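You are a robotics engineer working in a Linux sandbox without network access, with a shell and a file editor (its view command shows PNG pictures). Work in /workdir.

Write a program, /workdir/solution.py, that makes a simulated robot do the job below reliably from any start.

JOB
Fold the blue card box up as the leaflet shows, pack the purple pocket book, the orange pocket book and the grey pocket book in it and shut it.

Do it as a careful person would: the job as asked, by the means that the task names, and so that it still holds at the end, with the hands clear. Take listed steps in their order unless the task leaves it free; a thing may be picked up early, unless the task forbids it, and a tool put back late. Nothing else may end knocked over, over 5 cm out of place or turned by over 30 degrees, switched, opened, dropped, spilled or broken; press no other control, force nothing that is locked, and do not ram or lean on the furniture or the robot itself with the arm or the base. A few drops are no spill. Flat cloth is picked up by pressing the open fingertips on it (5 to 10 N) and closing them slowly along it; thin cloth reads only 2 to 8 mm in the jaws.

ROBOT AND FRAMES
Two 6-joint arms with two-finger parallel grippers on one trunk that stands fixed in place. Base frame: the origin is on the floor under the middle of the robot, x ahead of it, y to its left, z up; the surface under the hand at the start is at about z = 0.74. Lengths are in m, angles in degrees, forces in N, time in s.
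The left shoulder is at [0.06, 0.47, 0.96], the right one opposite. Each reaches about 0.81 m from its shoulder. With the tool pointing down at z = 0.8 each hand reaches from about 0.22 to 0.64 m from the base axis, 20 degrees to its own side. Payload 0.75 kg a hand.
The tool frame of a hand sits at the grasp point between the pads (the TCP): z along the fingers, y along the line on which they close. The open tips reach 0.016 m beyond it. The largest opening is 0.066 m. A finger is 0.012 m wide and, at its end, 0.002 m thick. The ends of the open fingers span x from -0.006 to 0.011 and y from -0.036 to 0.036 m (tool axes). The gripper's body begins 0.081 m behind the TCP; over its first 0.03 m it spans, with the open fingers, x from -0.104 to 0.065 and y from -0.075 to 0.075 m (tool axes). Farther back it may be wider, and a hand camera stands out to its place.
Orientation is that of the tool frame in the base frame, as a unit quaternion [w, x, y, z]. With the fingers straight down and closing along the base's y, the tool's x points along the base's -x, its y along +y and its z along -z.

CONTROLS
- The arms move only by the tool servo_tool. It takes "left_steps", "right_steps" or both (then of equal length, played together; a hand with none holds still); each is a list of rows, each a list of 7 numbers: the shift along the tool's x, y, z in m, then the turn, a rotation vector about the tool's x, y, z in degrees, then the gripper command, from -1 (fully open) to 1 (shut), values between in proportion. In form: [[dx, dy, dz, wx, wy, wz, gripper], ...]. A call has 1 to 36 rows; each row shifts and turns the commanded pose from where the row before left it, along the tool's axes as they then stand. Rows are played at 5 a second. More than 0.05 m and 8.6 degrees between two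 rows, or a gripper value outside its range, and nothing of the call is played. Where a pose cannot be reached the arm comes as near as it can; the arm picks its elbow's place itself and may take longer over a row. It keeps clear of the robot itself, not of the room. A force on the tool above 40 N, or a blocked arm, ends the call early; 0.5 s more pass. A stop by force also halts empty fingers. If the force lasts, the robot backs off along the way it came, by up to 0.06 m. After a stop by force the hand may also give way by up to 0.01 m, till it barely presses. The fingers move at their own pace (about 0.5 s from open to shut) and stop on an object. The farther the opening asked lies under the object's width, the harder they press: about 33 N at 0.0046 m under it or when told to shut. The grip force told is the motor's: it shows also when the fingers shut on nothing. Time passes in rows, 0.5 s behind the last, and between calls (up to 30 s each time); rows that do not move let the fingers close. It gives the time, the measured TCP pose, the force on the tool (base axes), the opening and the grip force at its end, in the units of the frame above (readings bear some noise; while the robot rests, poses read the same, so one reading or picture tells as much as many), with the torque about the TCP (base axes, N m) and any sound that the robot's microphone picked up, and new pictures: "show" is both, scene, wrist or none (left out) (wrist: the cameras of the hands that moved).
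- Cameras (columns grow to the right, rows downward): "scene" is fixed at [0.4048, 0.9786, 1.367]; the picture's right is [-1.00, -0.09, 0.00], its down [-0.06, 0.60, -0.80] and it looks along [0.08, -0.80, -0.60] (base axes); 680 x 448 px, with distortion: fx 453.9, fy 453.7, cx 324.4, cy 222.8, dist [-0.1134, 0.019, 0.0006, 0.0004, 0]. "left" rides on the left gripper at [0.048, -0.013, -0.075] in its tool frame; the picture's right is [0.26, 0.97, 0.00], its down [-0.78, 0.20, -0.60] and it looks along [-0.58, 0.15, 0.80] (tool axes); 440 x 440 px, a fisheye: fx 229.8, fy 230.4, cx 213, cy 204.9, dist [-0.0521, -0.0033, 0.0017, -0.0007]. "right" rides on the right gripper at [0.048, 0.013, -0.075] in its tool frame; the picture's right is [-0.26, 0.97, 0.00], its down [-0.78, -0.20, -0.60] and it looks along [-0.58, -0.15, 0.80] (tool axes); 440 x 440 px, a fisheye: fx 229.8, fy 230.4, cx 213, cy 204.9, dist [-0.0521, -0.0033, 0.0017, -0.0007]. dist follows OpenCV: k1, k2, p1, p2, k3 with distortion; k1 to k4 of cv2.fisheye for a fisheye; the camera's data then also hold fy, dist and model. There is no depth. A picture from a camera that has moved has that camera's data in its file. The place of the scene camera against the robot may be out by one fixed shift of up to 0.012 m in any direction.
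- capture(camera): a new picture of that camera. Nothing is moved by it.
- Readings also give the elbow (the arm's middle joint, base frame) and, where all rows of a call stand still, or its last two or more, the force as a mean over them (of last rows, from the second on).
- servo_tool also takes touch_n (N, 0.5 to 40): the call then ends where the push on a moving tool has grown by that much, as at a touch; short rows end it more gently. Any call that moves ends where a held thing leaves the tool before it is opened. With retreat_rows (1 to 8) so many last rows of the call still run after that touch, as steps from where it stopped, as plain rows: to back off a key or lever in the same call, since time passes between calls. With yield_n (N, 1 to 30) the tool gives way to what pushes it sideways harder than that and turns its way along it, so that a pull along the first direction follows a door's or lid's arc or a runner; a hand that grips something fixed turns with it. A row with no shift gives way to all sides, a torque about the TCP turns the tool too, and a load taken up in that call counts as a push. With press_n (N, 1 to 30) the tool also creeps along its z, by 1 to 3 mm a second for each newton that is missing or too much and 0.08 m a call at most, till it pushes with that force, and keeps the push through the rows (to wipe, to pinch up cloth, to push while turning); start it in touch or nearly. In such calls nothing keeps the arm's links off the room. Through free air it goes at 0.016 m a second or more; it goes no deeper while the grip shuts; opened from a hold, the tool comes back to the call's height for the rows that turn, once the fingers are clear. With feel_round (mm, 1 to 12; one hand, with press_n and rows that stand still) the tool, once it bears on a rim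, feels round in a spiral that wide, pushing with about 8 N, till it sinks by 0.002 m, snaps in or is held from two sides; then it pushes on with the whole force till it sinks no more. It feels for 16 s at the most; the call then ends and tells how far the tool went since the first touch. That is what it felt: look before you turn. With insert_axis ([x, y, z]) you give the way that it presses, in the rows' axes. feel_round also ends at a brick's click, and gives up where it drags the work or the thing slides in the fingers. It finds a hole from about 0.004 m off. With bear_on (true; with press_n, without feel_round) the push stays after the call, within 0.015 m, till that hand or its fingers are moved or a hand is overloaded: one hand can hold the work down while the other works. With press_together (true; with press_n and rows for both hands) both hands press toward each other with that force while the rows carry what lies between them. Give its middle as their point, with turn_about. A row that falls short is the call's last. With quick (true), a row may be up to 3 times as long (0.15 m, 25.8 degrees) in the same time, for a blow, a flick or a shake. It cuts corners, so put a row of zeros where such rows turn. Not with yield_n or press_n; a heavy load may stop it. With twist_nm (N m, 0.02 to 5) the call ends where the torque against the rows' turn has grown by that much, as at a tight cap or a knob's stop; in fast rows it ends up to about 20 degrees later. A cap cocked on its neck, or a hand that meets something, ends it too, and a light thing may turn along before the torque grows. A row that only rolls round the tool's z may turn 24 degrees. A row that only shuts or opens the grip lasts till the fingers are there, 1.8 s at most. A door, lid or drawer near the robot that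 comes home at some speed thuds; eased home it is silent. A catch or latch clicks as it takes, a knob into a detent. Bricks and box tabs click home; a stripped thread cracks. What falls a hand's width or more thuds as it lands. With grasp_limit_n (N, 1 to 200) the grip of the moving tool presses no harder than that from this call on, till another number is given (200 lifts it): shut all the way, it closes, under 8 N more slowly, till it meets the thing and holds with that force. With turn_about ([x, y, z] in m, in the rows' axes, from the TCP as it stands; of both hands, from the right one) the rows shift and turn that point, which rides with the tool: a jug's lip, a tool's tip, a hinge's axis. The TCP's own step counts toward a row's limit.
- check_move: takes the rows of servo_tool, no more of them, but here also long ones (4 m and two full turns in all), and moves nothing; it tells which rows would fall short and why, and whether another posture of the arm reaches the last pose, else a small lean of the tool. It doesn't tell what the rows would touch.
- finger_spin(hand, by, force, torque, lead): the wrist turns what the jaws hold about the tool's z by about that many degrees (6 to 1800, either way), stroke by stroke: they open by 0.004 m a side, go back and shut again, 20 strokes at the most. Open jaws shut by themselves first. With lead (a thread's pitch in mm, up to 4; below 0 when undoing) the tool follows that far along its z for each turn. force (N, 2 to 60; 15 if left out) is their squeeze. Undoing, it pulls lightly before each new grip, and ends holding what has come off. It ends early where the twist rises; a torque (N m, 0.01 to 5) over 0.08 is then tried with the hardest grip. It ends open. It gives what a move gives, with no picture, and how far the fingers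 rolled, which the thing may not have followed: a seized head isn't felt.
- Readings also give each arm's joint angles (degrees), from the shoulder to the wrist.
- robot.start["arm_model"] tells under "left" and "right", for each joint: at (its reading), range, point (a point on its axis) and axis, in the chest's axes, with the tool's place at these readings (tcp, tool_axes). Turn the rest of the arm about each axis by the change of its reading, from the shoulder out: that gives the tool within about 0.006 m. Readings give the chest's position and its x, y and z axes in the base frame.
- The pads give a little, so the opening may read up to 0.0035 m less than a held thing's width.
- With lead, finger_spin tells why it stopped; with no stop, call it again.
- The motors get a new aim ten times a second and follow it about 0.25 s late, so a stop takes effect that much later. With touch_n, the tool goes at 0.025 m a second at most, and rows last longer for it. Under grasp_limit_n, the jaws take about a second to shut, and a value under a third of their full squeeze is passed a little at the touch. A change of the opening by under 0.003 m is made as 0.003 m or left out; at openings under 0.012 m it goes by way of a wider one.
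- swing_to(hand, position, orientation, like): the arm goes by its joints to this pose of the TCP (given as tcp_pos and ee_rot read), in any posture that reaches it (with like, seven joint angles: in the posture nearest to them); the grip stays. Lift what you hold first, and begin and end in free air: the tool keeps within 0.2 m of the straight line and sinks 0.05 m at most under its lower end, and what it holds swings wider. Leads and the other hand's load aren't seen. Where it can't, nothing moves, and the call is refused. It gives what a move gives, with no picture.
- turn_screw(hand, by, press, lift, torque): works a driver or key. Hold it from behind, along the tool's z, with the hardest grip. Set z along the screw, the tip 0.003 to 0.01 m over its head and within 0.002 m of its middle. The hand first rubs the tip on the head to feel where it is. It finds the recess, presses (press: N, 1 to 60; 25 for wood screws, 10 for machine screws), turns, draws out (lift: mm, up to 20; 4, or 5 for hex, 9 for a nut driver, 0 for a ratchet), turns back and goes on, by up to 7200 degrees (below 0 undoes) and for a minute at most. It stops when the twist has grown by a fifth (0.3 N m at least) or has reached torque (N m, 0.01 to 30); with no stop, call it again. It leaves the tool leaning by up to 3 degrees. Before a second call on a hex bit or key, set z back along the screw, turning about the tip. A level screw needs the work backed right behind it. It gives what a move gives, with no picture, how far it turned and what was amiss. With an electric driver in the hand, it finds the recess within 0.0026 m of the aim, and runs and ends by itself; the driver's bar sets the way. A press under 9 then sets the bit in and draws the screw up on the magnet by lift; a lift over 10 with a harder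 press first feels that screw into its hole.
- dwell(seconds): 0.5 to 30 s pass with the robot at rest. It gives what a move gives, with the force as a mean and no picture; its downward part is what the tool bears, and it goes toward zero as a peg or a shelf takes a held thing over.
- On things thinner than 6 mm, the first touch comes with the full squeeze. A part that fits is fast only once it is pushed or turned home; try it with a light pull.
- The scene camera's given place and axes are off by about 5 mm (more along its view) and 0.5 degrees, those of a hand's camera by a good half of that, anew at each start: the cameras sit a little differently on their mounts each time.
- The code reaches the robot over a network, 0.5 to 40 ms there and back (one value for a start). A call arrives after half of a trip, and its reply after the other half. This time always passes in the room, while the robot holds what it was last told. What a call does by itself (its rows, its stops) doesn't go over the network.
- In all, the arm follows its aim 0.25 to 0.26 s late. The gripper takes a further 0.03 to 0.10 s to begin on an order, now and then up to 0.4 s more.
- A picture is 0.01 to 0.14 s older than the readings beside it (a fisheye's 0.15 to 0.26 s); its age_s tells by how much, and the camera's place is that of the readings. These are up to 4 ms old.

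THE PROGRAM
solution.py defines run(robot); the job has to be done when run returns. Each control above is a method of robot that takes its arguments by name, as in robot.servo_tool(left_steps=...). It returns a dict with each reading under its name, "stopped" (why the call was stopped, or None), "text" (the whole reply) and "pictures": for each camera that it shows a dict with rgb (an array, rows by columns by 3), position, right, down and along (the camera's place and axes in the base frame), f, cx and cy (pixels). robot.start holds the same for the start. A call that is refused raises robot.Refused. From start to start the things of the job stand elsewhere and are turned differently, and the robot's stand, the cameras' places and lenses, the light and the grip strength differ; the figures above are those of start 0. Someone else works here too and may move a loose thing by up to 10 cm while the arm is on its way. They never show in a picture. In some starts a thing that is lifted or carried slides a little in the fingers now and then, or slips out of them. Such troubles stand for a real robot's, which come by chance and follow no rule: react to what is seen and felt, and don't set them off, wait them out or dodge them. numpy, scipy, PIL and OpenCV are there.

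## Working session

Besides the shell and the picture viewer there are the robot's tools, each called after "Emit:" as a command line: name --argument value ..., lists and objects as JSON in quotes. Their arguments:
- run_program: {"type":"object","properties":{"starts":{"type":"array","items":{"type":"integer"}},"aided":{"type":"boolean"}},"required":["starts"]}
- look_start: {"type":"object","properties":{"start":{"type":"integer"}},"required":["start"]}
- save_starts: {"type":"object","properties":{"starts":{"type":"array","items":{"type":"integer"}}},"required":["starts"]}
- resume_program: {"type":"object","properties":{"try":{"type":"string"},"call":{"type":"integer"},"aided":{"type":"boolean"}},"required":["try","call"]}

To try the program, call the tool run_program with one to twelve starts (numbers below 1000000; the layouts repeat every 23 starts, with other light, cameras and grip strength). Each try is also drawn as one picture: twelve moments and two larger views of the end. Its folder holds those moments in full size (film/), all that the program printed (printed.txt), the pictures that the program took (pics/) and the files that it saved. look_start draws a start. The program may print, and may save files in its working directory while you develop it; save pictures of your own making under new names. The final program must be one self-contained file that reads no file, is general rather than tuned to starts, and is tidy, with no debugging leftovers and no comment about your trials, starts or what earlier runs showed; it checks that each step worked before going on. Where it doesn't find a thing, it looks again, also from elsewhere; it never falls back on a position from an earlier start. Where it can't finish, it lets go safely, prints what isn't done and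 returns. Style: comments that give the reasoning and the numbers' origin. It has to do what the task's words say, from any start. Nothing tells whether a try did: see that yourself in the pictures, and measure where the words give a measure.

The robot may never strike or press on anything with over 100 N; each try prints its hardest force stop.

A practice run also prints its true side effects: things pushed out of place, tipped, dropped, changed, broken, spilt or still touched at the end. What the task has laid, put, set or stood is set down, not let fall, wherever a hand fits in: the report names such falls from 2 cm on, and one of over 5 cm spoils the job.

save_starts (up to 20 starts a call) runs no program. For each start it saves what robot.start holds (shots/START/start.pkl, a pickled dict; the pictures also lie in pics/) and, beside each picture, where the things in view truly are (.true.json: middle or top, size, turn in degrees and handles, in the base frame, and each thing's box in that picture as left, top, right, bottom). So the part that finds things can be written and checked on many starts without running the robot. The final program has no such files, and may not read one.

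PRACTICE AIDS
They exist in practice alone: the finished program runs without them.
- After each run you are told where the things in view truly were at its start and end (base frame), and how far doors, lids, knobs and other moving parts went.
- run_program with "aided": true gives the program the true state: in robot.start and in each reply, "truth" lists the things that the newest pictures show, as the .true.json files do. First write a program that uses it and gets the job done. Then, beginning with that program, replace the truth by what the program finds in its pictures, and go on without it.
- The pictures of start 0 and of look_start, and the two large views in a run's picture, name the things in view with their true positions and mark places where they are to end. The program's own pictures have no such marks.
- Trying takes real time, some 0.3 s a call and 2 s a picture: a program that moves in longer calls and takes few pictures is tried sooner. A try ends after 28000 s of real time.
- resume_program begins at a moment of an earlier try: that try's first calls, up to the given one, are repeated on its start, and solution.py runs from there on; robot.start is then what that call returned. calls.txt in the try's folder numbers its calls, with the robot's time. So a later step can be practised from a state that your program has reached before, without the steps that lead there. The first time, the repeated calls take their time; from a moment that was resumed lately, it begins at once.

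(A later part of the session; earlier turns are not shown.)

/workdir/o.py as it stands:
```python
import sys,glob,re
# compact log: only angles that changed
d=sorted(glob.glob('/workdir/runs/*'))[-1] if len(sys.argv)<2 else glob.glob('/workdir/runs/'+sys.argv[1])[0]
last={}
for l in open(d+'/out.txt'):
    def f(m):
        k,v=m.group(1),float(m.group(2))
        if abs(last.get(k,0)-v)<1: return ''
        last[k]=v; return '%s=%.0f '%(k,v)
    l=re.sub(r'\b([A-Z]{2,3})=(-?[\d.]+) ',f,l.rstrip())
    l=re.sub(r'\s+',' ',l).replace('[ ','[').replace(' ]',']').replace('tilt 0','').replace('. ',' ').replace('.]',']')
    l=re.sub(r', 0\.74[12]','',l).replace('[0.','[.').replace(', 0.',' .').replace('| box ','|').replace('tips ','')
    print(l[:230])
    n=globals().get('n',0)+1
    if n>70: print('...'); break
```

```bash
cd /workdir && ls -t dev | head -14 | tr '\n' ' '; grep -h "J.flap\|J.ear\|J.carry\|J.roll" dev/e1[0-9].py dev/e2*.py | sort -u | cut -c1-260; python3 o.py '055*' | cut -c1-170 | head -20;  python3 o.py '047*' | cut -c1-150 | tail -17
```

```text
f1.py harness.py e15.py job0.py e18.py e17.py e16.py e14.py e13.py e12.py e11.py e8.py e10.py e9.py     J.ear('right front ear',148,0); J.ear('right back ear',148,4); J.ear('left back ear',148,7); J.ear('left front ear',148,4)
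    J.flap('front wall',90,length=49.5,far=20)
    J.flap('left side',146); J.flap('right side',154)
    J.flap('left side',156); J.flap('right side',162)
    J.flap('lid flap',140)
    J.flap('wall top',124,length=53.2,far=40)
    J.roll()
    for n in ('right front','right back','left back','left front'): J.ear(n+' ear',143,5 if 'back' in n else 3)
#486 top 45 d=21.9 o0=57.8/61.0 O=49.6 [-21.7 1.4 2.5] [10.5 1.6 35.4] open 46.0 6.5 F [5 -1 21] LS=90 RS=91 LBE=80 RBE=82 WT=90 IW=89 FL=66 LW=94 RW=90 |[.324 .257] -96 
#490 FL=35 |[.324 .257] -96 
#502 top 45 d=28.0 o0=61.1/60.1 O=18.0 [-28.3 0 1.9] [-7.4 0.3 23.5] open 30.1 0.1 F [4 -1 21] FL=119 |[.324 .257] -97 
#503 closed g=140 end=17.8 [-28.1 -0.1 2.2] [-16.9 0.1 13.7] open 16.1 0.2 F [3 -1 20] FL=145 |[.324 .257] -97 
#507 FL=83 |[.325 .257] -96 
#508 checkpoint flap
#512 grip [-0.9 229.2 24] [-0.9 231 23.8] open 1.8 32.3 F [-0 0 2] |[.322 .257] -96 
#513 lift [-0.6 211.3 63.3] [-0.6 212.8 64.4] open 1.8 33.0 F [4 5 -4] BW=4 LID=4 FL=113 |[.323 .254 .747] -96 tilt 5
#514 lift [-1.8 195.5 104.1] [-1.8 196.8 105.4] open 1.8 32.5 F [2 5 -3] FL=114 |[.319 .256 .756] -96 tilt 13
#515 lift [-0.9 146.2 157.4] [-0.9 147.5 158.7] open 1.8 32.9 F [2 5 -4] FL=103 |[.289 .258 .767] -95 tilt 26
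#516 lift [.5 63.5 187.5] [.5 64.8 188.8] open 1.8 33.0 F [4 4 -3] BW=1 LID=2 FL=89 |[.244 .264 .748] -96 tilt 44
#518 back [.2 169.8 141.1] [.2 171.1 142.4] open 1.8 32.5 F [-3 -5 1] BW=2 LID=3 FL=108 |[.304 .257 .766] -96 tilt 23
#520 FL=83 |[.31 .256] -96 
#520 checkpoint lifted
#314 [2 114 3]
#314 checkpoint weight
#321 touch [.4 -116.1 60.7] [.3 -74.4 71.8] open 43.2 0.0 F [2 0 2] LS=83 RS=84 LFE=82 RFE=84 LBE=80 RBE=82 FW=49 WT=64 IW=15 |[.462 .209] -77 
#322 push [-0.4 -103.4 53.5] [-0.4 -61.8 64.6] open 43.0 0.0 F [-3 -2 3] FW=54 WT=76 IW=16 |[.462 .209] -77 
#323 push [-0.6 -87.4 48.2] [-0.6 -45.8 59.3] open 43.0 0.1 F [-4 -4 2] LFE=91 RFE=88 FW=66 WT=80 |[.463 .209] -77 
#324 push [-0.6 -80.3 46.6] [-0.5 -38.8 57.7] open 43.0 0.1 F [-5 -3 4] LFE=97 RFE=94 FW=71 IW=17 |[.464 .209] -77 
#325 push [-0.3 -74.4 45.8] [-0.3 -32.9 56.9] open 43.0 0.0 F [-4 -4 3] LFE=99 RFE=96 FW=73 |[.468 .21] -77 
#326 push [-0.1 -69.8 46.6] [-0 -27.5 54.3] open 43.0 0.0 F [-4 -4 5] LS=85 RS=86 LFE=105 RFE=102 FW=78 |[.468 .21] -77 
#327 push [-0.2 -68.8 43] [-0.1 -25.9 46.4] open 43.0 0.1 F [-5 -3 4] LS=91 RS=91 LFE=100 RFE=99 FW=79 WT=89 IW=20 |[.468 .21] -77 
#328 push [.6 -66 43.4] [.5 -26 43.7] open 40.0 3.9 F [-7 -6 12] LS=90 LFE=89 FW=81 WT=85 IW=29 |[.468 .209] -77 
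#329 push [2.7 -63.3 43] [2.4 -26.3 43.4] open 37.0 16.1 F [-8 -5 26] WT=82 IW=33 |[.47 .208] -76 
#330 push [5 -60.4 40.9] [4.6 -27.4 41.7] open 33.0 26.2 F [-7 -5 29] FW=83 WT=70 IW=51 |[.471 .208] -76 
#331 push [5.2 -54.5 36.8] [4.9 -32.9 37.4] open 21.7 20.5 F [-3 -0 23] LFE=91 FW=91 WT=37 IW=101 |[.471 .208] -76 
#332 shut [4 -56.3 28.3] [3.9 -46 28.5] open 10.3 32.6 F [3 5 5] LFE=90 RFE=90 FW=89 WT=71 IW=104 |[.47 .208] -76 
#334 open [3.8 -64.5 28] [3.6 -40.2 28.4] open 24.3 0.1 F [-1 -0 0] IW=108 |[.47 .208] -76 
#336 |[.47 .208] -76 
#336 checkpoint rolled
```

```bash
cd /workdir && cat dev/e14.py dev/e15.py dev/e16.py dev/e18.py | cut -c1-330; python3 o.py '046*' | cut -c1-150 | tail -12; python3 o.py '044*' | cut -c1-150 | tail -8
```

```text
def main(robot):
    link,ex=restore(robot); L=link.arms['left']; J=Job(link,L,Box(ex['box'])); a=J.box.angles
    J.drag(on_table(410,200,-74),10)
    J.flap('left side',156); J.flap('right side',162)
    checkpoint('sides',link,box=J.box.place)
    for n in ('right front','right back','left back','left front'): J.ear(n+' ear',143,5 if 'back' in n else 3)
    checkpoint('ears',link,box=J.box.place)
    J.flap('wall top',124,length=53.2,far=40)
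    checkpoint('inner',link,box=J.box.place)
    J.flap('front wall',90,length=49.5,far=20)
    checkpoint('front',link,box=J.box.place)
    J.roll()
    checkpoint('rolled',link,box=J.box.place)
def main(robot):
    link,ex=restore(robot); L=link.arms['left']; J=Job(link,L,Box(ex['box'])); a=J.box.angles; J.locked=True; J.first=on_table(367,157,-74)
    J.flap('lid flap',140)
    checkpoint('flap',link,box=J.box.place)
    J.lift()
    checkpoint('lifted',link,box=J.box.place); J.see()
    if a['back wall']>25: J.shut()
def main(robot):
    link,ex=restore(robot); arm=link.arms['left']; J=Job(link,arm,Box(ex['box'])); box=J.box; a=box.angles
    J.drag(on_table(432,210,-79),10)
    for p0,press,lim,side in ((-1.5,22,12,4),(-0.5,22,12,4),(-2.4,10,6,2),(-1.5,10,6,2),(-2.4,10,3,1),(-1.5,10,3,1),(-2.4,6,2,0),(-2.4,10,4,0)):
        J.see(); C=box.crease('wall top'); d=7.8; Lf=53.2
        def P(phi,o,up=0,drift=0,f=None):
            f=f or flip
            return C@tool_at((-d-1.8-drift,0,1.3+up),rot_y(-phi)@axes(-Z,f*X),TIP+(0,-f*(o/2+1.8),0))
        flip=J.choose((1,-1),lambda f:[P(0,WIDE,100,0,f)]+[P(x,WIDE,0,0,f) for x in np.linspace(0,45,5)])
        J.over(P(p0,WIDE),WIDE); F=-Z*press
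        arm.move(P(p0,WIDE,4),WIDE,speed=15,within=1.0); arm.follow([(P(p0,WIDE),None)],speed=1.5); arm.follow([(P(p0,WIDE),None)],push=F)
        F=F-C[:3,0]*side; out=[]
        def note():
            r=link.reply; T=tru(link); o=r['left_opening']*1000; t=apply(inverse(C)@arm.pose(),[TIP+(0,-flip*o/2,0),TIP+(0,flip*o/2,0)])
            out.append('o%.1f f%.0f z%.1f/%.1f w%.0f i%.0f'%(o,r['left_grasp_force'],t[0,2],t[1,2],T['wall top']['now'],T['inner wall']['now']))
        arm.follow([(P(p0,d+Lf),50)],rest=3,push=F,grasp_limit_n=lim); note()
        link.call('dwell',seconds=1); note()
        for phi in (0,4,9)+((14,20,26,32) if lim==4 else ()):
            arm.follow([(P(phi,d+Lf,0,0.1*phi),None)],push=F,turn_speed=1.5); note()
        say(p0,press,lim,' | '.join(out))
        arm.follow([(P(0,WIDE),WIDE)],push=-6*Z,rest=2); arm.follow([(P(0,WIDE,25),WIDE)])
def main(robot):
    link,ex=restore(robot); arm=link.arms['left']; J=Job(link,arm,Box(ex['box'])); box=J.box; a=box.angles
    for p0,press,lim,side in ((-3.2,10,5,0),(-2.6,10,5,0),(-2.0,10,5,0),(-2.0,10,5,1)):
        J.see(); C=box.crease('lid flap'); d=21.9; Lf=39.1
        def P(phi,o,up=0,drift=0,f=None):
            f=f or flip
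            return C@tool_at((-d-1.8-drift,0,1.3+up),rot_y(-phi)@axes(-Z,f*X),TIP+(0,-f*(o/2+1.8),0))
        flip=J.choose((1,-1),lambda f:[P(0,WIDE,100,0,f)]+[P(x,WIDE,0,0,f) for x in np.linspace(0,45,5)])
        J.over(P(p0,WIDE),WIDE); F=-Z*press; out=[]
        def note():
            r=link.reply; T=tru(link); o=r['left_opening']*1000; t=apply(inverse(C)@arm.pose(),[TIP+(0,-flip*o/2,0),TIP+(0,flip*o/2,0)])
            out.append('o%.1f f%.0f x%.1f/%.1f z%.1f/%.1f a%.0f'%(o,r['left_grasp_force'],t[0,0],t[1,0],t[0,2],t[1,2],T['lid flap']['now']))
        arm.move(P(p0,WIDE,4),WIDE,speed=15,within=1.0); arm.follow([(P(p0,WIDE),None)],speed=1.5); arm.follow([(P(p0,WIDE),None)],push=F); note()
        F=F-C[:3,0]*side
        arm.follow([(P(p0,d+Lf),38)],rest=6,push=F,grasp_limit_n=lim); note()
        for phi in (0,3,5,7,8,9) if not side else (0,3,5,9,14,20,30):
            arm.follow([(P(phi,d+Lf,0,0.07*phi),None)],push=-Z*21-C[:3,0]*(2 if phi<4 else 4),turn_speed=1.5,grasp_limit_n=5 if phi<1 else 10); note()
        say(p0,press,lim,' | '.join(out[:4])); say(' | '.join(out[4:]))
        arm.follow([(P(0,WIDE),WIDE)],push=-6*Z,rest=2); arm.follow([(P(0,WIDE,25),WIDE)])
#300 push [-0.8 -77.6 44.1] [-0.7 -38.1 58.5] open 42.0 0.1 F [-4 -3 4] LFE=92 RFE=90 FW=65 |[.47 .212] -77 
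#301 push [-0.3 -71.4 43.2] [-0.2 -32 57.5] open 42.0 0.1 F [-4 -3 4] LFE=96 RFE=94 FW=68 |[.472 .212] -77 
#302 push [-0.6 -67.3 45] [-0.1 -26.6 55.4] open 42.0 0.0 F [-5 -5 4] LS=85 RS=85 LFE=102 RFE=100 FW=73 |[.473 .212] -77 
#303 push [-0.2 -66.8 44.4] [0 -25.1 48.9] open 42.0 0.1 F [-5 -4 5] LS=91 RS=90 LFE=99 RFE=98 FW=74 WT=89 IW=20 |[.473 .212] -77 
#304 push [-0.2 -63.4 45.1] [-0.1 -23.2 45.5] open 40.2 3.7 F [-7 -5 14] LS=92 RS=92 LFE=102 RFE=101 FW=77 WT=83 IW=30 |[.473 .212] -77 
#305 push [2.5 -60.6 44.4] [2.4 -23.2 45.1] open 37.4 18.0 F [-7 -4 26] FW=79 WT=79 IW=36 |[.474 .211] -76 
#306 push [3 -57.6 43.1] [2.9 -25.1 44] open 32.5 26.0 F [-8 -3 30] RS=90 RFE=89 FW=81 WT=61 IW=58 |[.475 .211] -76 
#307 push [3.7 -53.1 41.4] [3.5 -27.5 42.2] open 25.6 26.6 F [-6 1 34] FW=87 WT=28 IW=98 |[.475 .211] -76 
#308 shut [3.6 -51.4 41] [3.5 -28.5 41.9] open 22.9 32.3 F [0 6 18] FW=89 WT=16 IW=111 |[.475 .211] -76 
#310 open [3.6 -53.9 41.1] [3.6 -28.6 42.1] open 25.3 4.2 F [0 -0 1] LS=91 LFE=89 FW=82 WT=39 IW=94 |[.479 .212] -76 
#312 LS=89 RS=89 LFE=86 RFE=87 FW=52 WT=42 IW=67 |[.48 .212] -76 
#312 checkpoint rolled
#222 WT=25 IW=15 |[.438 .212] -78 
#229 top 45 d=19.8 o0=46.6/61.6 O=37.6 [2.3 -0.4 23.7] [-19.2 -0.5 2.3] open 30.3 0.1 F [10 -6 15] WT=79 IW=31 |[.444 .212] -77 
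#230 closed g=135 end=12.5 [-12 0.4 11.1] [-20.2 0.3 2.8] open 11.7 1.4 F [9 -7 18] WT=104 IW=30 |[.446 .212] -77 
#234 WT=61 IW=16 |[.449 .21] -77 
#243 top 35 d=36.0 o0=42.9/50.0 O=28.1 [-1.6 0.3 25.6] [-35.1 0.3 2.1] open 40.9 0.0 F [10 -7 18] WT=91 IW=21 |[.448 .211] -77 
#244 closed g=135 end=25.7 [-13.8 0.6 17.1] [-34.6 0.6 2.1] open 25.6 0.0 F [10 -8 19] WT=114 IW=26 |[.449 .21] -78 
#248 WT=66 IW=16 |[.454 .211] -77 
#249 checkpoint inner
```

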